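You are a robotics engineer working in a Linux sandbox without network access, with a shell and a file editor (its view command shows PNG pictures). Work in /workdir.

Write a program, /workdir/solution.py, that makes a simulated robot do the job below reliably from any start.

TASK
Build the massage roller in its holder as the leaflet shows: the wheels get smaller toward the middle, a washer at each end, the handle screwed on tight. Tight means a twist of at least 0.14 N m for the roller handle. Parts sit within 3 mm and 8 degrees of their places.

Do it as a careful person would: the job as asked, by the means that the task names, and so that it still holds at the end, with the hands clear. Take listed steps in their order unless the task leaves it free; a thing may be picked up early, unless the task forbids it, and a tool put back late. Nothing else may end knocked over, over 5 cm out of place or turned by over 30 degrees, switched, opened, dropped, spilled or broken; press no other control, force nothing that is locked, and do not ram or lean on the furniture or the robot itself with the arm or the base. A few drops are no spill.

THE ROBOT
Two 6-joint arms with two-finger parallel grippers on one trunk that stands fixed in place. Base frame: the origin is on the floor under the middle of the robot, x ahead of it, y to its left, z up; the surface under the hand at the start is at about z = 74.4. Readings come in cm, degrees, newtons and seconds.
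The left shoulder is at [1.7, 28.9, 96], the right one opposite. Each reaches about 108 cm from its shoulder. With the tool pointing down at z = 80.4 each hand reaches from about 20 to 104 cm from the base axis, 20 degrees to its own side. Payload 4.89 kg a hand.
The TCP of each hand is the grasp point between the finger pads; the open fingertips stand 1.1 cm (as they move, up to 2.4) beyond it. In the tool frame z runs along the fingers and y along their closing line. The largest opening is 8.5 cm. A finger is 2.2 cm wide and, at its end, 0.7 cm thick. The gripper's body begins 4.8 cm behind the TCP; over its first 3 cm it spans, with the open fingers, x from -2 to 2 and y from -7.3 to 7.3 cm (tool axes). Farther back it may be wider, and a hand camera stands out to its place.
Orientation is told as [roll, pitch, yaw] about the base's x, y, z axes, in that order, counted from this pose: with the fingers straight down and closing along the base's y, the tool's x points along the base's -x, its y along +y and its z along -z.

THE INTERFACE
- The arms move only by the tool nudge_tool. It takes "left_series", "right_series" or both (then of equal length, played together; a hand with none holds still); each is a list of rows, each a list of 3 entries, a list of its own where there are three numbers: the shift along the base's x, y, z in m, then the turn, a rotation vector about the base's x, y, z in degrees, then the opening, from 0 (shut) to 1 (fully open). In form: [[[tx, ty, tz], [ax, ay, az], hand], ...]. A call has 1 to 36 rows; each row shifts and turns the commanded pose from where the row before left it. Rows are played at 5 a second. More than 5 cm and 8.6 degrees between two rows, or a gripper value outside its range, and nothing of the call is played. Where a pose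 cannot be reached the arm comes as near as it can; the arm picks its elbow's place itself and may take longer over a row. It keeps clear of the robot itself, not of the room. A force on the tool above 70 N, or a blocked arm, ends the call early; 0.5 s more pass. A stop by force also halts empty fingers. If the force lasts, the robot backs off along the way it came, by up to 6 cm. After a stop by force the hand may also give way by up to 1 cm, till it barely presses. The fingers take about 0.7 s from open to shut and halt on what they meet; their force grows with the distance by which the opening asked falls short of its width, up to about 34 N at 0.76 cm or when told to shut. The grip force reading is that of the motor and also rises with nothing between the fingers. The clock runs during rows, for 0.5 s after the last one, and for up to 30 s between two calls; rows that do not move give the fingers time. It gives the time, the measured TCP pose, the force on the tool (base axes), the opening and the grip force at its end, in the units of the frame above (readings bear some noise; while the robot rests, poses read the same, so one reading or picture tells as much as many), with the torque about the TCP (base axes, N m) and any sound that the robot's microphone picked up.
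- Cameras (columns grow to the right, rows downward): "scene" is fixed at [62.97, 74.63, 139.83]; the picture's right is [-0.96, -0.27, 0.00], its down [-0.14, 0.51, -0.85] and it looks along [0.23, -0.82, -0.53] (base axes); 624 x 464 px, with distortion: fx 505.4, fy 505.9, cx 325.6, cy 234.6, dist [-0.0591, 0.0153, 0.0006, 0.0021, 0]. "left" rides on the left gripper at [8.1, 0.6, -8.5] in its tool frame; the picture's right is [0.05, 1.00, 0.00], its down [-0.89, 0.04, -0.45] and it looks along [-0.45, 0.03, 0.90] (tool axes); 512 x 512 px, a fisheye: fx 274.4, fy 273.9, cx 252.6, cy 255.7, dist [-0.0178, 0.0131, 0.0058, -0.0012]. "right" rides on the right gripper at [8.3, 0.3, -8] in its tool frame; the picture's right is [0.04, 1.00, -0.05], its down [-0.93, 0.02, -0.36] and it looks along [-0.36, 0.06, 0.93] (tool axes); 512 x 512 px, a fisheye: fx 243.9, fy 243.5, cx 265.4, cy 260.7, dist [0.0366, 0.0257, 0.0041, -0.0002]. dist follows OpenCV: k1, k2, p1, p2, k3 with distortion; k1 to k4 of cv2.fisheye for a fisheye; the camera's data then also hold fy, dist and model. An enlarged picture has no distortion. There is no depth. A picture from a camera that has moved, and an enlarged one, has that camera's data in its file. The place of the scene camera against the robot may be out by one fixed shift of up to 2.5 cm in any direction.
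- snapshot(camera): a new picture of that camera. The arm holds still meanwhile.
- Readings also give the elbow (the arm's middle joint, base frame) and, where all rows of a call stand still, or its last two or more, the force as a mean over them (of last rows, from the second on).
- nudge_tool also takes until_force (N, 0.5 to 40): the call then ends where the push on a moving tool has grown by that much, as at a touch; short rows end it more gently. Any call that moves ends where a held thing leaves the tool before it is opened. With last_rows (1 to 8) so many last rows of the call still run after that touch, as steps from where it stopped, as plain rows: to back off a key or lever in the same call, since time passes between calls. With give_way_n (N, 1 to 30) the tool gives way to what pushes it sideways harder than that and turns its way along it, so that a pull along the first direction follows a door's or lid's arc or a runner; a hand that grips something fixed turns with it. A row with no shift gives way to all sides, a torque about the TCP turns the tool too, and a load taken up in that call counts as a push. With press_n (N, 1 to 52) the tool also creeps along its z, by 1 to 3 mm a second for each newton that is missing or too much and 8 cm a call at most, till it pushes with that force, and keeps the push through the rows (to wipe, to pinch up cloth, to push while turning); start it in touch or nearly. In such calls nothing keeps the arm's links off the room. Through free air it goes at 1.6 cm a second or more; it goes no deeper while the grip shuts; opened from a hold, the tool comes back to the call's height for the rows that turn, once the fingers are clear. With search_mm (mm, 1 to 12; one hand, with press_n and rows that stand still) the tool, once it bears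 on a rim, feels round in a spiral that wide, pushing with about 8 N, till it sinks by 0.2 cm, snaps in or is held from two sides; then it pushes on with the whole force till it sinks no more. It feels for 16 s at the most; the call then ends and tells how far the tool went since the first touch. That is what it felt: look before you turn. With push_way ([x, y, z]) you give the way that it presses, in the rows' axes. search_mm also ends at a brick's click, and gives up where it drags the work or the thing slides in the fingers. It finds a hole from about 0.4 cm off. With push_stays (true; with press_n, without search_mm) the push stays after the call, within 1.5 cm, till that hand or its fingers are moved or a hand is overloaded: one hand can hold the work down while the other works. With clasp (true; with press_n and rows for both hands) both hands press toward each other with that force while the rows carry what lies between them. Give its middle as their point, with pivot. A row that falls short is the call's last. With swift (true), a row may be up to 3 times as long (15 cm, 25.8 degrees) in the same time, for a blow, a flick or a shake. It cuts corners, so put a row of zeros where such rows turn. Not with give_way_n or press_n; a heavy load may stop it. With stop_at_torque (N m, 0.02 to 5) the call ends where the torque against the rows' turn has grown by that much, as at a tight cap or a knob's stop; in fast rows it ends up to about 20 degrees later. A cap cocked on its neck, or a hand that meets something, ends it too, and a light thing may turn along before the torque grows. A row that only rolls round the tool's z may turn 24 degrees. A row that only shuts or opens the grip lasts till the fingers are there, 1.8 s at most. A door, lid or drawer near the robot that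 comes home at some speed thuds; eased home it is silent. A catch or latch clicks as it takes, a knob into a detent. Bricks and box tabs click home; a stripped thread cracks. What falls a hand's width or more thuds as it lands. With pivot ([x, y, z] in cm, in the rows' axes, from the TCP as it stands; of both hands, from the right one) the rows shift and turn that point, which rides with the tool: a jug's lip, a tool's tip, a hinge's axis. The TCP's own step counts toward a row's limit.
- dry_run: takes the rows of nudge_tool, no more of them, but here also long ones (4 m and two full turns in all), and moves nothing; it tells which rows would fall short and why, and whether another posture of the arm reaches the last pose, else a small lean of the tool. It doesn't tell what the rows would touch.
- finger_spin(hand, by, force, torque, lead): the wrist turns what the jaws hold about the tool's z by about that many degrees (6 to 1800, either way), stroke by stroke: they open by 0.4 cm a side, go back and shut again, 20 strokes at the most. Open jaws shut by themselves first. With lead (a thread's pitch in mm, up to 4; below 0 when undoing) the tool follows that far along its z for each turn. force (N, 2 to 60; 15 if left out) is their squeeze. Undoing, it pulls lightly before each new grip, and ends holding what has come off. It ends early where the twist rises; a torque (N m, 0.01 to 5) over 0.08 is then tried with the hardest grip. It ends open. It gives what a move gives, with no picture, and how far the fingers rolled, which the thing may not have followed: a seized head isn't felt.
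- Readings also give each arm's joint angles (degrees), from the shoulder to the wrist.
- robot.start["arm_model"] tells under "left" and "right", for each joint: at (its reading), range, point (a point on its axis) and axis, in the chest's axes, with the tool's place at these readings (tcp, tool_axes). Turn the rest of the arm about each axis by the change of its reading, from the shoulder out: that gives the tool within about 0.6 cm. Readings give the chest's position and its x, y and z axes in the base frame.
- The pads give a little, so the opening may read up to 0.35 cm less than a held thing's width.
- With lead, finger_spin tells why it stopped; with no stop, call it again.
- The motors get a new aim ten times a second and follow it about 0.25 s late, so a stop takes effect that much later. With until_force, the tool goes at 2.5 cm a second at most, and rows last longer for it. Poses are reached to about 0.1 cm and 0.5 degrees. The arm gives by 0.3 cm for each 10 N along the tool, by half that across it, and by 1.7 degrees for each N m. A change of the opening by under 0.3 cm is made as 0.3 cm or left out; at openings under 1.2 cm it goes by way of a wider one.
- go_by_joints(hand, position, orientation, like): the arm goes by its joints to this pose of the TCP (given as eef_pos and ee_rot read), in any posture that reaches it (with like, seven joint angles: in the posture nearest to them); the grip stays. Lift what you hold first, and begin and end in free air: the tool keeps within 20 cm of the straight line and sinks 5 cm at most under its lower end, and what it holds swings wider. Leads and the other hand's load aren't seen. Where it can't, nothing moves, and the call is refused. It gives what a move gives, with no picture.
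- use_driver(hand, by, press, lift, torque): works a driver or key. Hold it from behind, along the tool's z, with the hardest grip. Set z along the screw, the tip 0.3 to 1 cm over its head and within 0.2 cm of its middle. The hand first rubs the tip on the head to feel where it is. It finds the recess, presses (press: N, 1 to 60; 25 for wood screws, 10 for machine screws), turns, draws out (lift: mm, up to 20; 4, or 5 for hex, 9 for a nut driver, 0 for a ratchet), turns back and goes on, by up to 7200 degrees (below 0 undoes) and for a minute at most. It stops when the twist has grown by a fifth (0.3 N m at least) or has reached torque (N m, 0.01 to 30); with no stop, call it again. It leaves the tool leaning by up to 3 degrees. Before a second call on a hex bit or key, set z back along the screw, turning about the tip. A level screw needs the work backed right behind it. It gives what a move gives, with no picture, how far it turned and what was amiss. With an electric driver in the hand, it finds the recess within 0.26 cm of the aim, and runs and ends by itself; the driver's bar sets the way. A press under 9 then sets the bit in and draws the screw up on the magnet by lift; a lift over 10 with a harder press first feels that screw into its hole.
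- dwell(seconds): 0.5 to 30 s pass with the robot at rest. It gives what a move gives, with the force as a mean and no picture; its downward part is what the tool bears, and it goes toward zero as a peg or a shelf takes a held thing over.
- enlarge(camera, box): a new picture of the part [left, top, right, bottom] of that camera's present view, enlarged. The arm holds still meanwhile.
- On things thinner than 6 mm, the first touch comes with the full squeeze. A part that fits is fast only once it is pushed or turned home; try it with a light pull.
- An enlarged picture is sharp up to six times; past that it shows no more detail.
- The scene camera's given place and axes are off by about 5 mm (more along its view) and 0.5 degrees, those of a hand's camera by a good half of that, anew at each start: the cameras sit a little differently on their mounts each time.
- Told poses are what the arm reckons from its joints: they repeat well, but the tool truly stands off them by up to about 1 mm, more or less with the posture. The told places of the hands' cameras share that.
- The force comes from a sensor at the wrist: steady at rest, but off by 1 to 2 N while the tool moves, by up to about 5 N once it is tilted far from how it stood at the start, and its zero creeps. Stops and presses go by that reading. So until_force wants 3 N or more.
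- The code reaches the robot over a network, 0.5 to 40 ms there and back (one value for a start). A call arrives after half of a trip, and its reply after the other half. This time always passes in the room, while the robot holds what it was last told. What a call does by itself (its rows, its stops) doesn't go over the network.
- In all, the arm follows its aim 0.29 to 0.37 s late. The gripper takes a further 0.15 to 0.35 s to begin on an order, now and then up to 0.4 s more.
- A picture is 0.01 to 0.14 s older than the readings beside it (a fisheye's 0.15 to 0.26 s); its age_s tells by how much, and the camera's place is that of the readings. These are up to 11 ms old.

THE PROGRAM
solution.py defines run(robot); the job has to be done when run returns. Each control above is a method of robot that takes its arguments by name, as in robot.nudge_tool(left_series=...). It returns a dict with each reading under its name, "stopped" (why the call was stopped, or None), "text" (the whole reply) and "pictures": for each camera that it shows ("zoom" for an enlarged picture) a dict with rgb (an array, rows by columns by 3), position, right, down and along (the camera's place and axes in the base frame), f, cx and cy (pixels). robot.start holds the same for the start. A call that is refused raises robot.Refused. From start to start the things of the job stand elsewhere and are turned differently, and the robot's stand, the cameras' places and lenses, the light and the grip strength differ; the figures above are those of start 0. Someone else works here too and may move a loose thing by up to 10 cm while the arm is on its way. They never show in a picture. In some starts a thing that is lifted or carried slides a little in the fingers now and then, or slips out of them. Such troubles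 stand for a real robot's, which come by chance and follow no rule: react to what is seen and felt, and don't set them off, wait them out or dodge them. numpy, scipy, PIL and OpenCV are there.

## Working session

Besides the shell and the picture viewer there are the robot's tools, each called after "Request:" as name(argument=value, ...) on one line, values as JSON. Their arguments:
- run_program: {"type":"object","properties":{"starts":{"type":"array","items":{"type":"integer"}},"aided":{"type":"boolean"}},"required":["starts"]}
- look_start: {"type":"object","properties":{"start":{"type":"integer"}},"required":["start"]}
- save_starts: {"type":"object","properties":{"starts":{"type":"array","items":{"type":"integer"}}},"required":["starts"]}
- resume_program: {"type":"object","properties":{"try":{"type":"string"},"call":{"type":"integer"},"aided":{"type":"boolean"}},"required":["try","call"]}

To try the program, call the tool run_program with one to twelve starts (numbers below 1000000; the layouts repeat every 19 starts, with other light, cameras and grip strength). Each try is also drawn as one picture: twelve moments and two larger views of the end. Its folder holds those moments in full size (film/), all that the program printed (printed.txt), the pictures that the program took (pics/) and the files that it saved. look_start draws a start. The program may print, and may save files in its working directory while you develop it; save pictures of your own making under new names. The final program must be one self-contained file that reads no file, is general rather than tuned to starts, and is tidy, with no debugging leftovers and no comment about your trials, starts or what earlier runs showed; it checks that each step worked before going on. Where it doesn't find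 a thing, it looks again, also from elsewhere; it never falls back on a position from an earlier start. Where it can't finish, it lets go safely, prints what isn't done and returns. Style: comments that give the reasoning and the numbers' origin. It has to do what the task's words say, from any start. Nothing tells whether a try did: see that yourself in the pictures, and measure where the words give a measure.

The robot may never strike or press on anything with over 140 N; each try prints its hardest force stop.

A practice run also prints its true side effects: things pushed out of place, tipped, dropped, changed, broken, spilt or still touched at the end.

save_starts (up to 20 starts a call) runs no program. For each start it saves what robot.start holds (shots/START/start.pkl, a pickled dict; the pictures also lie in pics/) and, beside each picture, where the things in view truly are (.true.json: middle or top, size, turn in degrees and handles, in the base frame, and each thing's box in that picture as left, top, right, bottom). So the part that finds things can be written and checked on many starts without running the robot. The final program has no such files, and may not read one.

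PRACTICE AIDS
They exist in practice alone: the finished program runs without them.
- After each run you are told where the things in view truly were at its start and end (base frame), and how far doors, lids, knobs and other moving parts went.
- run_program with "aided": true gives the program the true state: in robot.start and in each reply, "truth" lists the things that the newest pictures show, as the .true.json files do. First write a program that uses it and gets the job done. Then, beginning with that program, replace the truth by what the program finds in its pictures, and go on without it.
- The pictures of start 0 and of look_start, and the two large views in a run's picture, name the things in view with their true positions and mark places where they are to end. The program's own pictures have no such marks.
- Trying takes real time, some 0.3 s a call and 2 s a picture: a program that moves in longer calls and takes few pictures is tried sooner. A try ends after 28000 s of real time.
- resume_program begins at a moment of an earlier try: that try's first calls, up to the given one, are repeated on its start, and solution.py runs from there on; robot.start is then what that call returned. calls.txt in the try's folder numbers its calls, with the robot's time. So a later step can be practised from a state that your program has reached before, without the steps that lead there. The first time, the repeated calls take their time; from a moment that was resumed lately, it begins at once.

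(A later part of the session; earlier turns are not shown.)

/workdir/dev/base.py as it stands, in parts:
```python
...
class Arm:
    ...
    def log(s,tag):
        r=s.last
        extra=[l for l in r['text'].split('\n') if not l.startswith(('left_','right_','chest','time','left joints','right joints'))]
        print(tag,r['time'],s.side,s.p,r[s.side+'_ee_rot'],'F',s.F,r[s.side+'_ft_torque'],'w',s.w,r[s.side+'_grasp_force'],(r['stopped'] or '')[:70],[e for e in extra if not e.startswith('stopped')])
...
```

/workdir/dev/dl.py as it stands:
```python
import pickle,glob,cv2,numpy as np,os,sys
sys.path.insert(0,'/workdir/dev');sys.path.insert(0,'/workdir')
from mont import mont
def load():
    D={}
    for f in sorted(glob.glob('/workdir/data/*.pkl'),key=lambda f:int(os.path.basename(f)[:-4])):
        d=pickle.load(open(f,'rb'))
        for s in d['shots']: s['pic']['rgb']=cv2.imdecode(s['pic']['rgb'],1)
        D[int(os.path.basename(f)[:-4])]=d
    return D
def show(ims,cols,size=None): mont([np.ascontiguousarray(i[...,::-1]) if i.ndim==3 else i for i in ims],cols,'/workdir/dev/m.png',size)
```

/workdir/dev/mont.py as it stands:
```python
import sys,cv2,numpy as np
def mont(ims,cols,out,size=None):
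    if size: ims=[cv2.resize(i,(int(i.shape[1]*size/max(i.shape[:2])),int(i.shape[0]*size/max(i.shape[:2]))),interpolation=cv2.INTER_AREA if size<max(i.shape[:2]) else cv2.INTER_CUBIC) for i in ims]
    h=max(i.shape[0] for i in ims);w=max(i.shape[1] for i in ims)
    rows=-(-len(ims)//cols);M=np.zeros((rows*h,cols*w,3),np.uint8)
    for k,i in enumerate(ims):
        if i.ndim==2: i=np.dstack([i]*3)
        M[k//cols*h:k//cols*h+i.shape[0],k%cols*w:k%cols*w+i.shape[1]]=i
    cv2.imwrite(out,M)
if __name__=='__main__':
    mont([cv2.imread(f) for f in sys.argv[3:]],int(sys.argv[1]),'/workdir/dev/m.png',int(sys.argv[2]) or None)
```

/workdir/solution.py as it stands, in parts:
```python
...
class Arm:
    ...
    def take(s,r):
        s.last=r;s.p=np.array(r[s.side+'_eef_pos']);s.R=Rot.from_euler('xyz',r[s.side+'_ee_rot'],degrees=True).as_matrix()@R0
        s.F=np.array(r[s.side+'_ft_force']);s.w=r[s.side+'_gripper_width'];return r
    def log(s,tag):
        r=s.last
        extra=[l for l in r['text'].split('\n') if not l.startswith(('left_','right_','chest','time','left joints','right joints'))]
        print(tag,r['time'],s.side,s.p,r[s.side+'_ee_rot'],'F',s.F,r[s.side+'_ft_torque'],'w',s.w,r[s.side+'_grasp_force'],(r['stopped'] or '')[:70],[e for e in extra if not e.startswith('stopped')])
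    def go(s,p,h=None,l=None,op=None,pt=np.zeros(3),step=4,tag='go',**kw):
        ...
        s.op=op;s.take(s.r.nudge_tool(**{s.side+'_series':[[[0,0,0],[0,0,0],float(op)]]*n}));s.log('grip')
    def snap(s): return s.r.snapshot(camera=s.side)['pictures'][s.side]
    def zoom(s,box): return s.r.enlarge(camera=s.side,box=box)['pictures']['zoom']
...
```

View /workdir/dev/m.png

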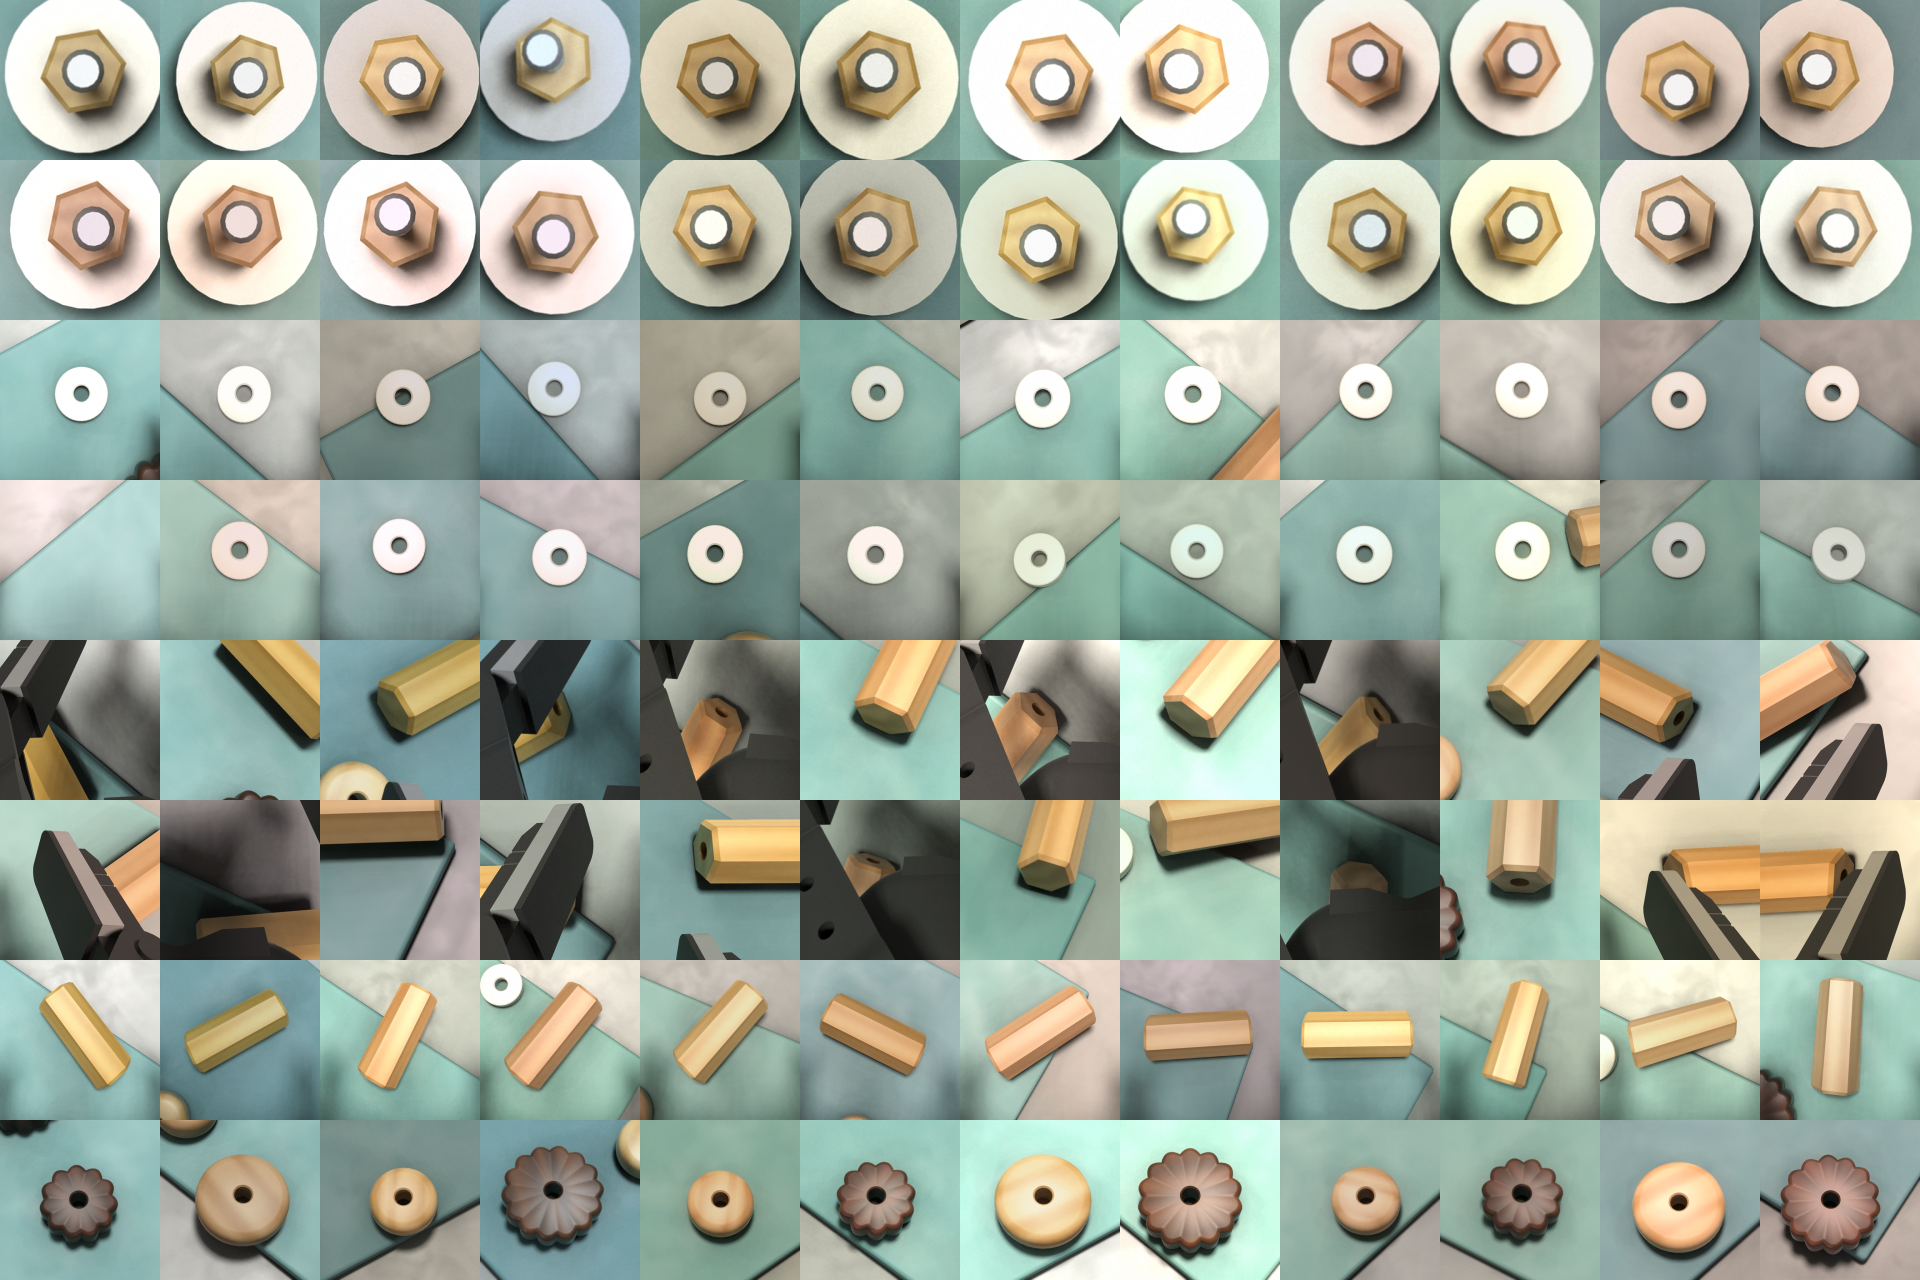

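```bash
cd /workdir/dev; cat > v1.py <<'E'
import numpy as np, cv2
from scipy.signal import fftconvolve
from scipy import ndimage
from dl import *
def unit(deg):
    a=np.radians(deg);return np.stack([np.cos(a),np.sin(a),0*a],-1)
class View:
    def __init__(s,p):
        s.p=p;s.rgb=p['rgb'].astype(np.float32);s.place=p['position'];s.axes=np.array([p['right'],p['down'],p['along']])
    def px(s,P):
        q=(P-s.place)@s.axes.T
        return q[...,:2]/q[...,2:]*s.p['f']+[s.p['cx'],s.p['cy']]
    def col(s,P):
        return np.log(cv2.remap(s.rgb,s.px(P).astype(np.float32),None,cv2.INTER_LINEAR,borderMode=cv2.BORDER_REPLICATE)+12)
    def plan(s,c,half,step):
        t=np.arange(-round(half/step),round(half/step)+1)*step
        g=np.stack(np.meshgrid(t,t,[0.],indexing='ij'),-1)[:,:,0]+c
        return g,s.col(g)
def cands(v,c,half):
    step=.07
    g,im=v.plan(c,half,step)
    gx=ndimage.gaussian_filter(im,(1,1,0),(1,0,0));gy=ndimage.gaussian_filter(im,(1,1,0),(0,1,0))
    z=gx+1j*gy
    J=(z*z).sum(-1);m=(abs(z)**2).sum(-1)
    u=J/(m+3*.02**2)
    t=np.arange(-10,11)*step;k=t[:,None]+1j*t[None]
    w=np.exp(-((abs(k)-.48)/.07)**2);K=w*np.exp(-2j*np.angle(k))/w.sum()
    S=fftconvolve(u,K,'same').real
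    pk=(S==ndimage.maximum_filter(S,21))&(S>.45)
    return [(g[i,j],S[i,j]) for i,j in zip(*np.nonzero(pk))]
def feats(v,c):
    rs=np.arange(.7,3.3,.03);d=unit(np.arange(128)*360/128)
    im=v.col(c+rs[:,None,None]*d)
    gr=ndimage.gaussian_filter(im,(2,1,0),(1,0,0),mode=('nearest','wrap','nearest'))/.03
    mag=np.linalg.norm(gr,axis=-1)
    edge=np.percentile(ndimage.maximum_filter(mag,(5,1)),30,axis=1)
    F=abs(np.fft.rfft(im.mean(-1),axis=1))/64
    band=lambda a,b:(rs>a)&(rs<b)
    def tooth(n,R):
        b=band(.7*R,.95*R);return F[b,n].mean(),F[b,n].mean()/F[b][:,[n-3,n-2,n+2,n+3]].mean()
    top=np.median(im[band(.75,1.15)].reshape(-1,3),0)
    flat=np.std(im[band(.75,1.1)].reshape(-1,3),0).mean()
    return [*tooth(16,2.7),*tooth(12,2.15),*[edge[band(R*.92,R*1.08)].max() for R in(1.5,1.9,2.5)],top[0]-top[2],top.mean(),flat]
if __name__=='__main__':
    D=load();rows={}
    for k,d in D.items():
        zm=np.median([t['foot_top_z'][0] for t in d['T'] if 'wheel' in t['name']])
        for s in d['shots']:
            if s['tag'] not in('wide','high'):continue
            v=View(s['pic']);half=22 if s['tag']=='wide' else 12
            c=np.array([*s['c'][:2],zm+1.2]);C=cands(v,c,half);used=set()
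            for t in s['truth']:
                if 'wheel' not in t['name'] and 'washer' not in t['name']:continue
                P=np.array([*t['centre'][:2],t['foot_top_z'][1]]);P=v.place+(P-v.place)*(c[2]-v.place[2])/(P[2]-v.place[2])
                m=[i for i,(q,_) in enumerate(C) if np.linalg.norm(q-P)<1.3]
                used|=set(m)
                if np.abs(P-c).max()>half-3:continue
                if not m: print('miss',k,s['tag'],s['side'],t['name'],np.round(P-c,1));continue
                q,sc=max((C[i] for i in m),key=lambda x:x[1]);rows.setdefault(t['name'],[]).append([sc,*feats(v,q)])
            for i,(q,sc) in enumerate(C):
                if i not in used: rows.setdefault('false',[]).append([sc,*feats(v,q)])
    np.set_printoptions(precision=2,suppress=True,linewidth=200)
    print('hole t16 r16 t12 r12 e1.5 e1.9 e2.5 warm bright flat')
    for n,r in rows.items():
        print(n,len(r));print(np.percentile(r,[0,5,50,95,100],axis=0))
    r=np.array(rows['false']);print(r[np.argsort(-r[:,0])[:12]])
E
time python3 v1.py
```

```text
hole t16 r16 t12 r12 e1.5 e1.9 e2.5 warm bright flat
end washer 53
[[ 0.68  0.    0.48  0.    0.33  0.13  0.09  0.04 -0.12  5.34  0.  ]
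 [ 0.89  0.    0.56  0.    0.61  1.17  0.16  0.06 -0.05  5.42  0.  ]
 [ 0.95  0.    0.99  0.01  0.96  2.7   0.27  0.09  0.02  5.53  0.01]
 [ 0.97  0.01  1.5   0.02  1.6   4.38  0.5   0.13  0.1   5.59  0.01]
 [ 0.98  0.01  1.6   0.03  2.63  5.77  0.54  0.14  0.13  5.59  0.05]]
large toothed wheel 56
[[0.75 0.01 0.16 0.   0.17 0.2  0.21 2.22 0.14 4.09 0.02]
 [0.78 0.01 0.23 0.   0.3  0.2  0.21 2.65 0.17 4.38 0.03]
 [0.88 0.04 0.96 0.02 0.88 0.27 0.33 4.06 0.31 4.79 0.09]
 [0.98 0.06 1.57 0.04 1.25 0.37 0.62 5.01 0.46 5.18 0.13]
 [0.99 0.07 1.81 0.05 1.31 0.39 0.65 5.49 0.66 5.25 0.15]]
small toothed wheel 46
[[0.77 0.01 0.34 0.05 1.8  0.35 2.04 0.24 0.17 4.56 0.08]
 [0.8  0.01 0.4  0.07 1.99 0.41 2.77 0.28 0.24 4.6  0.09]
 [0.88 0.02 0.71 0.09 2.46 0.66 3.76 0.44 0.32 4.85 0.12]
 [0.97 0.03 1.02 0.13 2.93 1.54 4.87 1.73 0.49 5.07 0.13]
 [0.97 0.03 1.21 0.13 3.63 1.76 5.1  2.22 0.74 5.26 0.14]]
small smooth wheel 57
[[0.93 0.   0.47 0.   0.48 0.74 1.01 0.16 0.17 5.08 0.03]
 [0.94 0.   0.63 0.   0.58 0.86 1.45 0.18 0.24 5.17 0.03]
 [0.96 0.   0.96 0.01 1.07 1.29 2.21 0.24 0.37 5.32 0.06]
 [0.98 0.02 1.38 0.02 1.7  2.49 3.34 0.34 0.49 5.47 0.08]
 [0.98 0.02 1.43 0.02 1.86 2.69 3.43 0.37 0.51 5.5  0.09]]
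false 192
[[ 0.45  0.01  0.29  0.01  0.23  0.03  0.03  0.04 -0.25  4.18  0.12]
 [ 0.45  0.01  0.58  0.01  0.43  0.07  0.07  0.05 -0.12  4.45  0.17]
 [ 0.47  0.03  1.01  0.03  0.83  0.26  0.2   0.12  0.22  4.94  0.3 ]
 [ 0.53  0.05  1.76  0.07  1.7   0.71  0.43  0.27  0.56  5.32  0.6 ]
 [ 0.66  0.07  2.43  0.08  2.59  1.71  0.94  0.45  0.66  5.48  0.78]]
large smooth wheel 54
[[0.91 0.   0.45 0.   0.77 0.08 0.38 0.96 0.22 4.49 0.02]
 [0.93 0.   0.53 0.   0.89 0.09 0.45 1.46 0.23 4.76 0.03]
 [0.97 0.01 0.95 0.01 1.22 0.17 0.92 2.25 0.41 5.29 0.05]
 [0.98 0.01 1.2  0.01 1.59 0.24 1.39 3.06 0.64 5.44 0.08]
 [0.98 0.01 1.37 0.01 1.71 0.27 1.47 3.39 0.74 5.47 0.09]]
[[ 0.66  0.01  0.63  0.03  0.86  0.84  0.47  0.11  0.45  5.15  0.19]
 [ 0.63  0.01  0.66  0.02  0.96  0.88  0.47  0.07  0.64  5.18  0.18]
 [ 0.62  0.01  0.82  0.02  0.7   0.76  0.54  0.11  0.56  5.19  0.17]
 [ 0.6   0.01  0.65  0.03  0.77  0.76  0.38  0.07  0.55  5.26  0.19]
 [ 0.58  0.02  1.46  0.02  0.63  0.64  0.38  0.11  0.55  5.09  0.19]
 [ 0.57  0.02  1.12  0.04  1.19  0.11  0.1   0.07 -0.05  5.22  0.19]
 [ 0.55  0.01  1.12  0.01  0.92  0.3   0.24  0.11  0.28  5.22  0.48]
 [ 0.53  0.03  0.95  0.02  0.67  0.2   0.16  0.13  0.23  4.89  0.41]
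 [ 0.53  0.01  0.62  0.02  1.56  1.03  0.31  0.11  0.43  5.01  0.17]
 [ 0.53  0.01  0.82  0.03  1.1   1.71  0.31  0.05  0.42  5.08  0.17]
 [ 0.53  0.04  1.74  0.02  0.54  0.58  0.44  0.31  0.37  4.59  0.23]
 [ 0.53  0.03  0.85  0.02  0.66  0.09  0.07  0.07  0.22  5.23  0.15]]
real	0m8.025s
user	0m7.040s
sys	0m0.807s
```

```bash
cd /workdir/dev; cat > v2.py <<'E'
from v1 import *
import v1
def feats(v,c):
    rs=np.arange(.7,3.4,.03);d=unit(np.arange(128)*360/128)
    im=v.col(c+rs[:,None,None]*d)
    warm=np.percentile(im[...,0]-im[...,2],40,axis=1)
    inner=np.median(warm[rs<1.2]);outer=np.median(warm[rs>3.1])
    R=rs[np.argmax((warm<(inner+outer)/2)&(rs>1.2))]
    F=abs(np.fft.rfft(im.mean(-1)[(rs>.6*R)&(rs<.9*R)].mean(0)))/64
    n=10+F[10:18].argmax()
    flat=np.std(im[(rs<1.1)].reshape(-1,3),0).mean()
    gr=ndimage.gaussian_filter(im,(2,1,0),(1,0,0),mode=('nearest','wrap','nearest'))/.03
    hole=v.col(c+np.array([.3,.38,.46])[:,None,None]*d).mean(-1).min(0)
    return [R,inner,inner-outer,n,F[n],F[n]/np.median(F[8:20]),flat,np.median(im[rs<1.1].mean(-1))-np.median(hole),np.median(im[rs<1.1].mean(-1))-np.median(im[rs>3].mean(-1))]
src=open('v1.py').read().split("if __name__=='__main__':")[1]
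exec('if 1:'+src.replace("print('hole t16","print('hole R inner step n amp ratio flat dark bright')#").replace('[0,5,50,95,100]','[0,3,97,100]'))
E
python3 v2.py
```

```text
hole R inner step n amp ratio flat dark bright
end washer 53
[[ 0.68  1.21 -0.12 -0.08 10.    0.    1.14  0.    0.42  0.02]
 [ 0.82  1.21 -0.07 -0.06 10.    0.    1.3   0.    0.46  0.05]
 [ 0.97  2.22  0.1   0.24 17.    0.01  2.99  0.02  1.23  0.43]
 [ 0.98  2.95  0.12  0.27 17.    0.02  3.48  0.05  1.36  0.46]]
large toothed wheel 56
[[ 0.75  2.47  0.15  0.29 13.    0.02  2.64  0.02  0.46 -0.59]
 [ 0.76  2.5   0.15  0.32 14.    0.03  3.59  0.03  0.47 -0.54]
 [ 0.99  2.74  0.48  0.59 15.    0.1   9.14  0.12  1.65  0.01]
 [ 0.99  2.77  0.63  0.65 15.    0.1   9.49  0.14  1.74  0.1 ]]
small toothed wheel 46
[[ 0.77  1.93  0.16  0.35 10.    0.05  4.33  0.08  0.64 -0.46]
 [ 0.79  1.93  0.18  0.37 10.35  0.06  5.25  0.08  0.65 -0.45]
 [ 0.97  2.11  0.51  0.54 12.    0.11 15.53  0.13  1.41 -0.06]
 [ 0.97  2.11  0.7   0.72 12.    0.11 19.3   0.14  1.54 -0.  ]]
small smooth wheel 57
[[ 0.93  1.75  0.15  0.31 10.    0.    1.26  0.03  0.78 -0.02]
 [ 0.94  1.78  0.2   0.34 10.    0.    1.29  0.03  0.83 -0.01]
 [ 0.98  1.93  0.48  0.63 13.32  0.01  5.88  0.08  1.75  0.36]
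 [ 0.98  1.96  0.5   0.65 16.    0.01  6.1   0.09  1.82  0.37]]
false 192
[[ 0.45  1.21 -0.28 -0.21 10.    0.    1.22  0.12 -0.44 -0.76]
 [ 0.45  1.21 -0.19 -0.   10.    0.01  1.45  0.15 -0.27 -0.63]
 [ 0.56  2.4   0.57  0.69 14.    0.07  3.89  0.65  1.28  0.06]
 [ 0.66  2.98  0.65  0.85 16.    0.1   4.68  0.78  1.46  0.48]]
large smooth wheel 54
[[ 0.91  2.32  0.21  0.35 10.    0.01  2.11  0.02  0.71 -0.12]
 [ 0.92  2.32  0.22  0.37 10.    0.01  2.4   0.02  0.81 -0.07]
 [ 0.98  2.53  0.66  0.77 10.    0.02  7.88  0.09  1.75  0.41]
 [ 0.98  2.53  0.72  0.87 10.    0.02 10.06  0.09  1.89  0.42]]
[[ 0.66  1.6   0.44  0.56 11.    0.02  1.98  0.19  0.72 -0.06]
 [ 0.63  1.57  0.63  0.76 11.    0.02  2.67  0.18  0.59 -0.08]
 [ 0.62  1.57  0.53  0.7  11.    0.02  1.63  0.17  0.61 -0.17]
 [ 0.6   1.54  0.53  0.68 12.    0.02  2.32  0.19  0.67  0.06]
 [ 0.58  1.69  0.54  0.71 12.    0.02  2.05  0.19  0.68  0.04]
 [ 0.57  1.78  0.    0.15 11.    0.03  2.03  0.18  0.5  -0.08]
 [ 0.55  1.21  0.33  0.47 10.    0.1   2.15  0.5  -0.27 -0.06]
 [ 0.53  1.3  -0.09  0.01 10.    0.05  4.05  0.4   0.79 -0.35]
 [ 0.53  1.42  0.42  0.72 11.    0.01  2.15  0.17  0.52 -0.  ]
 [ 0.53  1.63  0.43  0.56 10.    0.03  1.82  0.16 -0.12 -0.09]
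 [ 0.53  1.36  0.36  0.45 11.    0.05  2.29  0.23  0.03 -0.51]
 [ 0.53  1.54  0.22  0.01 10.    0.03  2.14  0.15  0.46  0.01]]
```

```bash
cd /workdir; cat > dev/src.py <<'E'
"""Build the massage roller: thread two washers and eight wheels on the axle, screw the handle on.

Wheels and washers are taken with the hand leaning by 40 degrees. The hand's camera then stands
right above the part and looks down its hole, the rod passes the palm, and both arms reach the rod.
The handle is first stood on its bored end, so that it can be taken from above and spun.

Lengths are in cm and angles in degrees, in the base frame unless said otherwise.
"""
from dataclasses import dataclass, replace

import cv2
import numpy as np
from scipy import ndimage, optimize, signal
from scipy.spatial.transform import Rotation


@dataclass(frozen=True)
class Kind:
    name: str
    radius: float
    thickness: float


# Measured sizes of a middling kit. A kit is larger or smaller as a whole; its scale is found
# from the height of the rod.
WASHER = Kind("washer", 1.49, 0.76)
LARGE_TOOTHED = Kind("large toothed wheel", 2.72, 1.44)
LARGE_SMOOTH = Kind("large smooth wheel", 2.49, 1.44)
SMALL_TOOTHED = Kind("small toothed wheel", 2.14, 1.44)
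SMALL_SMOOTH = Kind("small smooth wheel", 1.90, 1.44)
HOLE_RADII = (0.41, 0.58)          # spans the bore and the rim of its chamfer
HANDLE_LENGTH, HANDLE_FLATS, HANDLE_CORNERS = 6.73, 2.50, 2.89
MAT_HALF = np.array([13.0, 29.85])
MAT_THICKNESS = 0.75
HOLDER_RADIUS, HOLDER_HEIGHT = 2.65, 3.47
HOLDER_AHEAD = 2.87                # of the mat's middle
SHOULDER_HEIGHT, TIP_HEIGHT = 7.12, 21.58   # of the axle, above the mat
TIP_RADIUS = 0.29                  # the bright end face inside the chamfer
LEAD_IN, THREAD_RUN = 0.73, 0.44   # the handle slips on so far, then screws down so far
PITCH_MM = 1.25

# The leaflet's order from the bottom up: the wheels get smaller toward the middle.
LOWER_HALF = [WASHER, LARGE_TOOTHED, LARGE_SMOOTH, SMALL_TOOTHED, SMALL_SMOOTH]
ORDER = LOWER_HALF + LOWER_HALF[::-1]

# The task asks for 0.14 N m; the wrist's reading scatters by some 0.03, the pads slip at 0.45.
TWIST_ASKED, TWIST_PROVED = 0.25, 0.2

FULL_OPENING = 8.5
LEAN = 40.0           # the camera is 9.2 beside and 10.6 behind a pad's corner: this puts it on top
FINGER_ROOM = 1.3     # opening beyond a part's width
TOUCH = 4.0           # N; the force reading is off by up to 2 N while the tool moves
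TABLE_GUESS = 74.4    # the stated rough height of the work surface
ATTEMPTS = 8
UP = np.array([0.0, 0.0, 1.0])


class Setback(Exception):
    """A step did not work out; the job goes on from a fresh look."""


class GiveUp(Exception):
    """The job cannot be finished."""


def level(angle):
    """Level unit vector(s) at this angle from the base's x."""
    angle = np.radians(angle)
    return np.stack([np.cos(angle), np.sin(angle), np.zeros_like(angle)], -1)


def at_height(point, z):
    return np.array([point[0], point[1], z])


def apart(a, b):
    """Distance of two points as seen from above."""
    return float(np.hypot(a[0] - b[0], a[1] - b[1]))


def fingertip(width):
    """How far the fingertips stand beyond the TCP: 2.4 shut and 1.1 open, on a 5.7 cm link."""
    return np.sqrt(5.7 ** 2 - (width / 2 - 0.6) ** 2) - 3.27


# ---------------------------------------------------------------------------------------------
# Pictures
# ---------------------------------------------------------------------------------------------

class View:
    """A picture with its camera. mount_error is a shift and a turn (radians) in camera axes."""

    def __init__(self, picture, mount_error):
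        self.picture = picture
        self.mount_error = mount_error

    def camera(self):
        told = np.array([self.picture[axis] for axis in ("right", "down", "along")])
        place = self.picture["position"] + self.mount_error[:3] @ told
        return place, Rotation.from_rotvec(self.mount_error[3:]).as_matrix() @ told

    def pixels(self, points):
        lens = self.picture
        place, axes = self.camera()
        local = (points - place) @ axes.T
        if lens.get("model") == "fisheye":
            aside = np.hypot(local[..., 0], local[..., 1]) + 1e-9
            angle = np.arctan2(aside, local[..., 2])
            gain = angle * np.polyval([*lens["dist"][::-1], 1], angle ** 2) / aside
        else:
            gain = 1 / np.maximum(local[..., 2], 1e-3)
        focal = [lens["f"], lens.get("fy", lens["f"])]
        return local[..., :2] * gain[..., None] * focal + [lens["cx"], lens["cy"]]

    def colours(self, points):
        """Log colours at a 2-D array of points: shadow and exposure then only add a constant."""
        rgb = cv2.remap(self.picture["rgb"].astype(np.float32), self.pixels(points).astype(np.float32),
                        None, cv2.INTER_LINEAR, borderMode=cv2.BORDER_REPLICATE)
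        return np.log(rgb + 12)   # the offset tames the grain in dark places

    def plan(self, middle, half, step):
        """The level square about middle, as if seen from straight above: points and colours."""
        ticks = np.arange(-round(half / step), round(half / step) + 1) * step
        points = np.stack(np.meshgrid(ticks, ticks, [0.0], indexing="ij"), -1)[:, :, 0] + middle
        return points, self.colours(points)

    def slide(self, point, z):
        """The point at height z that shows at the same pixel."""
        place = self.camera()[0]
        return place + (point - place) * (z - place[2]) / (point[2] - place[2])


@dataclass
class Disc:
    """A loose wheel or washer; place is the middle of its upper face."""
    kind: Kind
    place: np.ndarray


@dataclass
class Handle:
    """The handle's outline from above. axis is its long way; corner points to a hexagon corner."""
    place: np.ndarray
    length: float
    width: float
    axis: float
    corner: float

    @property
    def standing(self):
        return self.length < 1.5 * self.width   # 1.15 for the hexagon, 2.3 lying


def warmth(colours):
    """Red over blue: against the table, wood has 0.2 and more, a washer 0, the mat about -0.2."""
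    return colours[..., 0] - colours[..., 2]


def slope(image, blur):
    """The gradient as complex numbers, for each channel."""
    blur = (blur, blur, 0)
    return ndimage.gaussian_filter(image, blur, (1, 0, 0)) + 1j * ndimage.gaussian_filter(image, blur, (0, 1, 0))


def ring_votes(field, radius, fold):
    """For each pixel, how well the field points away from it on a ring (radius in pixels)."""
    ticks = np.arange(-int(radius + 3), int(radius + 3) + 1)
    offset = ticks[:, None] + 1j * ticks
    weight = np.exp(-(abs(offset) - radius) ** 2)
    kernel = weight * np.exp(-1j * fold * np.angle(-offset)) / weight.sum()
    return signal.fftconvolve(field, kernel, "same").real


def find_circle(view, guess, radii, search, bright):
    """Middle of the most complete level circle near guess that is brighter (or darker) inside."""
    step = radii[1] / 40
    sign = -1 if bright else 1
    points, colours = view.plan(guess, search + 1.15 * radii[1], step)
    field = sign * slope(colours, 1.2).mean(-1)
    field /= abs(field) + 0.01   # faint and strong edges count alike, the grain does not
    tried = np.arange(radii[0], radii[1], step)
    votes = np.array([ring_votes(field, radius / step, 1) for radius in tried])
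    votes[:, np.linalg.norm(points - guess, axis=-1) > search] = 0
    k, i, j = np.unravel_index(votes.argmax(), votes.shape)
    if votes[k, i, j] < 0.4:     # stray edges reach about 0.25
        return None
    # Refine on the steepest place along each of 72 spokes.
    spokes = level(np.arange(0, 360, 5))
    along = tried[k] + np.arange(-16, 17) * step / 4
    profile = view.colours(points[i, j] + along[:, None, None] * spokes).mean(-1)
    edge = along[(sign * ndimage.gaussian_filter1d(np.exp(profile), 4, 0, 1, mode="nearest")).argmax(0)]
    fit = optimize.least_squares(lambda p: spokes[:, :2] @ p[:2] + p[2] - edge, [0, 0, tried[k]],
                                 loss="cauchy", f_scale=step)
    return points[i, j] + at_height(fit.x, 0)


def disc_kind(view, middle, neutral):
    """Which part has its hole at middle, or None. neutral is the table's warmth in this camera."""
    radii = np.arange(0.7, 3.4, 0.03)
    colours = view.colours(middle + radii[:, None, None] * level(np.arange(128) * 360 / 128))
    if colours[radii < 1.1].std((0, 1)).mean() > 0.2:   # a part's face is even: 0.15 at most
        return None
    # A low percentile over the spokes leaves out neighbours and the flank that shows at a slant.
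    warm = np.percentile(warmth(colours), 40, axis=1)
    face, ground = np.median(warm[radii < 1.2]), np.median(warm[radii > 3.1])
    if face - neutral < 0.12:
        shade = np.median(colours.mean(-1), axis=1)
        return WASHER if shade[radii < 1.2].mean() > shade[radii > 1.7].mean() - 0.05 else None
    radius = radii[np.argmax((warm < (face + ground) / 2) & (radii > 1.2))]
    if not 1.65 < radius < 3.0:
        return None
    # Eleven to fifteen teeth ripple the brightness round the rim.
    rim = colours.mean(-1)[(radii > 0.75 * radius) & (radii < radius)].mean(0)
    toothed = np.linalg.norm(np.fft.rfft(rim)[10:33]) / 64 > 0.055
    if radius > 2.22:
        return LARGE_TOOTHED if toothed else LARGE_SMOOTH
    return SMALL_TOOTHED if toothed else SMALL_SMOOTH


def find_discs(view, middle, half, neutral):
    """Wheels and washers in the square about middle, found by the round edge of their holes."""
    step = 0.07
    points, colours = view.plan(middle, half, step)
    field = slope(colours, 1)
    field = (field ** 2).sum(-1) / ((abs(field) ** 2).sum(-1) + 0.0012)   # squared: either contrast
    votes = ring_votes(field, 0.48 / step, 2)
    peaks = (votes == ndimage.maximum_filter(votes, 21)) & (votes > 0.67)  # holes have 0.75 and more
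    found = [Disc(disc_kind(view, place, neutral), place) for place in points[peaks]]
    return [disc for disc in found if disc.kind]


def find_handles(view, middle, half, neutral, known):
    """Patches of wood that may be the handle, likeliest first. known: circles of other wood."""
    step = half / 200
    points, colours = view.plan(middle, half, step)
    colours = ndimage.gaussian_filter(colours, (1, 1, 0))
    wood = (warmth(colours) - neutral > 0.2) & (colours[..., 0] > np.log(60))   # not the black fingers
    for place, radius in known:
        wood &= np.linalg.norm(points - view.slide(place, middle[2]), axis=-1) > radius
    brush = cv2.getStructuringElement(cv2.MORPH_ELLIPSE, (int(0.25 / step) * 2 + 1,) * 2)
    wood = cv2.morphologyEx(wood.astype(np.uint8), cv2.MORPH_OPEN, brush)
    found = []
    for contour in cv2.findContours(wood, cv2.RETR_EXTERNAL, cv2.CHAIN_APPROX_NONE)[0]:
        outline = points[contour[:, 0, 1], contour[:, 0, 0], :2].astype(np.float32)
        centre, (length, width), axis = cv2.minAreaRect(outline)
        if length < width:
            length, width, axis = width, length, axis + 90
        if 2.3 < width < 4.6 and length < 9.5 and cv2.contourArea(outline) > 0.62 * length * width:
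            spoke = (outline - centre) @ [1, 1j]
            corner = np.angle((spoke ** 6).sum(), deg=True) / 6
            found.append(Handle(at_height(centre, middle[2]), length, width, axis, corner))
    return sorted(found, key=lambda h: abs(h.length - HANDLE_LENGTH) + 2 * abs(h.width - HANDLE_CORNERS))


def bore_contrast(view, face, normal):
    """How much darker the middle of this end face of the handle is than the wood all round it."""
    side = np.cross(normal, UP if abs(normal[2]) < 0.5 else level(0))
    turn = level(np.arange(0, 360, 15))
    ring = turn[:, :1] * side + turn[:, 1:2] * np.cross(normal, side)
    # The face's place is known to a few millimetres only, so the best of nearby places counts.
    middles = np.array([face + a * normal + b * side
                        for a in np.arange(-0.6, 0.61, 0.05) for b in np.arange(-0.3, 0.31, 0.1)])
    inner, outer = (view.colours(middles[:, None] + radius * ring)[..., 0] for radius in (0.22, 0.72))
    return float((np.percentile(outer, 15, axis=1) - inner.mean(1)).max())


def mat_outline(view, middle, half):
    """Outline points of the largest teal patch. The mat fills a third to a half of the square."""
    points, colours = view.plan(middle, half, half / 200)
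    teal = ndimage.gaussian_filter(colours[..., 1] + colours[..., 2] - 2 * colours[..., 0], 1)
    band = abs(points[..., 0] - middle[0]) < 21
    table, mat = np.percentile(teal[band], [30, 82])
    mask = cv2.morphologyEx(((teal > (table + mat) / 2) & band).astype(np.uint8), cv2.MORPH_OPEN, np.ones((7, 7)))
    contours = cv2.findContours(mask, cv2.RETR_EXTERNAL, cv2.CHAIN_APPROX_SIMPLE)[0]
    if not contours:
        return np.zeros((0, 2), np.float32)
    contour = max(contours, key=cv2.contourArea)
    return points[contour[:, 0, 1], contour[:, 0, 0], :2].astype(np.float32)


@dataclass
class Mat:
    """The work board: the middle of its top, and the direction of its short side."""
    middle: np.ndarray
    ahead: float

    @staticmethod
    def around(outline, z):
        """The mat that has this outline, or None if the size is not the mat's."""
        if len(outline) < 4:
            return None
        centre, size, angle = cv2.minAreaRect(outline)
        if size[0] > size[1]:
            size, angle = size[::-1], angle + 90
        if np.abs(np.array(size) / (2 * MAT_HALF) - 1).max() > 0.13:
            return None
        return Mat(at_height(centre, z), (angle + 90) % 180 - 90)

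    @property
    def z(self):
        return self.middle[2]

    def point(self, ahead, left):
        return self.middle + ahead * level(self.ahead) + left * level(self.ahead + 90)

    def local(self, points):
        return (points - self.middle) @ level(np.array([self.ahead, self.ahead + 90])).T


# ---------------------------------------------------------------------------------------------
# Arms
# ---------------------------------------------------------------------------------------------

TOOL_DOWN = np.diag([-1.0, 1.0, -1.0])


@dataclass(frozen=True)
class Pose:
    """heading: the side on which the camera stands out. lean: the wrist's lean away from that side.

    The heading is not wrapped, so that turning from one to another never crosses the wrist's stop.
    """
    tcp: np.ndarray
    heading: float
    lean: float

    @staticmethod
    def placing(tool_point, place, heading, lean):
        """The pose that brings this point of the tool to that place."""
        return Pose(place - Pose(place, heading, lean).axes @ tool_point, heading, lean)

    @property
    def axes(self):
        return Rotation.from_euler("ZY", [self.heading - 180, self.lean], degrees=True).as_matrix() @ TOOL_DOWN

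    def shifted(self, shift):
        return replace(self, tcp=self.tcp + shift)

    def no_lower_than(self, z):
        return self.shifted(UP * max(0.0, z - self.tcp[2]))

    def steps_to(self, goal, step):
        """Poses along the straight way, within a row's limits of 5 cm and 8.6 degrees."""
        shift, turn, tip = goal.tcp - self.tcp, goal.heading - self.heading, goal.lean - self.lean
        count = int(max(np.linalg.norm(shift) / step, np.hypot(turn, tip) / 7)) + 1
        return [Pose(self.tcp + t * shift, self.heading + t * turn, self.lean + t * tip)
                for t in np.arange(1, count + 1) / count]


class Arm:
    # From the arm model: TCP to wrist, the wrist's short link, the hand's offset from the arm's
    # plane, and upper arm plus forearm (81.7) less a margin against the stretched elbow.
    HAND, LINK, OFFSET, SPAN = 24.2, 10.0, 13.4, 81.2

    def __init__(self, robot, side):
        self.robot, self.side = robot, side
        self.inward = 1 if side == "right" else -1
        self.easy_heading = 180 - 135 * self.inward   # fingers ahead and inward, wrist outside
        self.pivot = np.add(robot.start["chest position"], robot.start["arm_model"][side]["point"][0])
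        self.pose = Pose(np.zeros(3), 180.0, 0.0)
        self.read(robot.start)
        self.opening = FULL_OPENING
        self.load = None            # what the fingers hold
        self.lens = robot.start["pictures"][side]
        self.camera_place = (self.lens["position"] - self.pose.tcp) @ self.axes
        self.camera_axes = {axis: self.lens[axis] @ self.axes for axis in ("right", "down", "along")}
        self.mount_error = np.zeros(6)
        self.neutral = 0.0          # the table's warmth in this camera
        self.tip = None             # the rod's tip and the mat's height by this arm's own reckoning
        self.mat_z = None

    def read(self, reply):
        self.axes = Rotation.from_euler("xyz", reply[self.side + "_ee_rot"], degrees=True).as_matrix() @ TOOL_DOWN
        heading = np.degrees(np.arctan2(self.axes[1, 1], self.axes[0, 1])) + 90
        heading += 360 * round((self.pose.heading - heading) / 360)
        lean = np.degrees(np.arctan2(self.axes[2, 0], -self.axes[2, 2]))
        self.pose = Pose(np.array(reply[self.side + "_eef_pos"]), heading, lean)
        self.width = reply[self.side + "_gripper_width"]
        self.twist = reply[self.side + "_ft_torque"][2]
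        return reply

    def where(self, tool_point):
        return self.pose.tcp + self.axes @ tool_point

    def wrist(self, pose):
        """The wrist's two joints for this pose, or None if the arm cannot take it."""
        x, _, z = pose.axes.T
        outer = pose.tcp - self.HAND * z
        out = outer - self.pivot
        bearing = np.degrees(np.arctan2(out[1], out[0])
                             - self.inward * np.arcsin(min(1.0, self.OFFSET / np.hypot(*out[:2]))))
        link = np.cross(z, level(bearing + 90))
        if np.linalg.norm(link) < 0.25:   # the wrist's axes would nearly line up
            return None
        link /= np.linalg.norm(link)
        out = out - self.LINK * link
        # The last joint stops 5 degrees short of where the camera points straight away from the arm.
        if x @ link > np.cos(np.radians(8)) or not 0 < pose.heading - bearing < 360:
            return None
        if np.hypot(out @ level(bearing), out[2]) > self.SPAN:
            return None
        return np.array([outer, self.pivot + out])

    def hull(self, pose, width):
        """Middles and radii of balls that cover the hand and the wrist, or None out of reach."""
        wrist = self.wrist(pose)
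        if wrist is None:
            return None
        end, half = fingertip(width), width / 2
        finger = [(x, half + 0.38 + 0.08 * back, end - back, 0.4 + 0.08 * back)
                  for x in (-0.75, 0, 0.75) for back in (0.35, 1.2, 2.0, 2.8)]
        finger += [(0, half + 1.4, end - 4.6, 1.7), (0, half + 1.8, end - 6.2, 2.0),
                   (0, 5.2, -6.5, 2.3), (0, 1.8, -6.5, 2.3)]
        body = [(0, 0, z, 4.3) for z in (-11, -15, -19)] + [(-4.2, 0, -8.4, 2.3)]
        camera = [(*(self.camera_place + [0.5, 0, -1.2]), 2.4)]
        balls = np.array(finger + [(x, -y, z, r) for x, y, z, r in finger] + body + camera)
        return np.vstack([pose.tcp + balls[:, :3] @ pose.axes.T, wrist]), np.append(balls[:, 3], [6.5, 6.5])

    def play(self, rows, **options):
        opening = float(np.clip(self.opening / FULL_OPENING, 0, 1))
        series = [[(shift / 100).tolist(), turn.tolist(), opening] for shift, turn in rows]
        return self.read(self.robot.nudge_tool(**{self.side + "_series": series}, **options))

    def hold_still(self, rows, **options):
        return self.play([(np.zeros(3), np.zeros(3))] * rows, **options)

    def follow(self, goals, step, **options):
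        """Go through these poses in straight lines. Gives the reason if the way ended early."""
        poses = []
        for start, goal in zip([self.pose, *goals], goals):
            poses += start.steps_to(goal, step)
        # 24 rows turn by less than half a turn, so the heading can be unwrapped after any stop.
        for first in range(0, len(poses), 24):
            rows, tcp, axes = [], self.pose.tcp, self.axes
            for pose in poses[first:first + 24]:
                turn = Rotation.from_matrix(pose.axes @ axes.T).as_rotvec(degrees=True)
                rows.append((pose.tcp - tcp, turn))
                tcp, axes = pose.tcp, pose.axes
            stopped = self.play(rows, **options)["stopped"]
            if stopped and self.load:
                self.hold_still(3)   # emptied fingers need a moment to shut
            if self.load and self.width < self.load.width - 0.8:
                raise Setback(f"the {self.load.name} slipped out of the fingers")
            if stopped:
                return stopped
        return None

    def move(self, *goals):
        stopped = self.follow(goals, 3.5)
        if stopped or np.linalg.norm(self.pose.tcp - goals[-1].tcp) > 0.6:
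            raise Setback(f"the {self.side} arm did not get there: {stopped}")

    def feel(self, goal, force=TOUCH, step=0.3):
        """Creep toward goal. True if something was touched on the way."""
        return self.follow([goal], step, until_force=force) is not None

    def grip(self, opening):
        self.opening = opening
        self.hold_still(2)

    def snapshot(self):
        self.hold_still(1)   # a picture is up to 0.26 s old: it must be of the arm at rest
        return View(self.robot.snapshot(camera=self.side)["pictures"][self.side], self.mount_error)

    def look(self, middle, half):
        """An enlarged picture of everything within half of middle."""
        self.hold_still(1)
        now = {axis: self.axes @ way for axis, way in self.camera_axes.items()}
        now = View({**self.lens, **now, "position": self.where(self.camera_place)}, self.mount_error)
        pixels = now.pixels(middle + half * level(np.arange(0, 360, 30)))
        low, high = pixels.min(0), pixels.max(0)
        size = np.array(self.lens["rgb"].shape[1::-1])
        reach = np.clip((high - low).max() / 2, size.min() / 12, size.min() / 2 - 1)   # six times at most
        centre = np.clip((low + high) / 2, reach, size - 1 - reach)
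        box = [int(round(edge)) for edge in (*(centre - reach), *(centre + reach))]
        return View(self.robot.enlarge(camera=self.side, box=box)["pictures"]["zoom"], self.mount_error)


@dataclass
class Load:
    """A held thing: the width it was gripped at, and its middle (tool frame) and outer radius."""
    name: str
    width: float
    middle: np.ndarray
    radius: float
    height: float    # of its middle when it is put down as it is held


# ---------------------------------------------------------------------------------------------
# The job
# ---------------------------------------------------------------------------------------------

class Job:
    def __init__(self, robot):
        self.robot = robot
        self.arms = [Arm(robot, "left"), Arm(robot, "right")]
        self.working = set()     # arms that are out over the mat
        self.mat = None
        self.tip = None
        self.scale = 1.0
        self.discs = []          # loose wheels and washers, as last seen
        self.handle = None
        self.threaded = 0
        self.tight = False

    # ----- Room to move -----

    def seat(self, count):
        """Height of the top of a stack of so many parts, against the rod's tip."""
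        return self.scale * (SHOULDER_HEIGHT + sum(kind.thickness for kind in ORDER[:count]) - TIP_HEIGHT)

    def off_mat(self, points):
        """How far beyond the mat's edge; below zero on the mat."""
        return (abs(self.mat.local(points)) - self.scale * MAT_HALF).max(-1)

    def posts(self, but=None):
        """Everything on the table as upright cylinders: x, y, top, radius."""
        posts = [(*self.tip, 0.6), (*(self.tip + UP * self.seat(self.threaded)), 2.9)]
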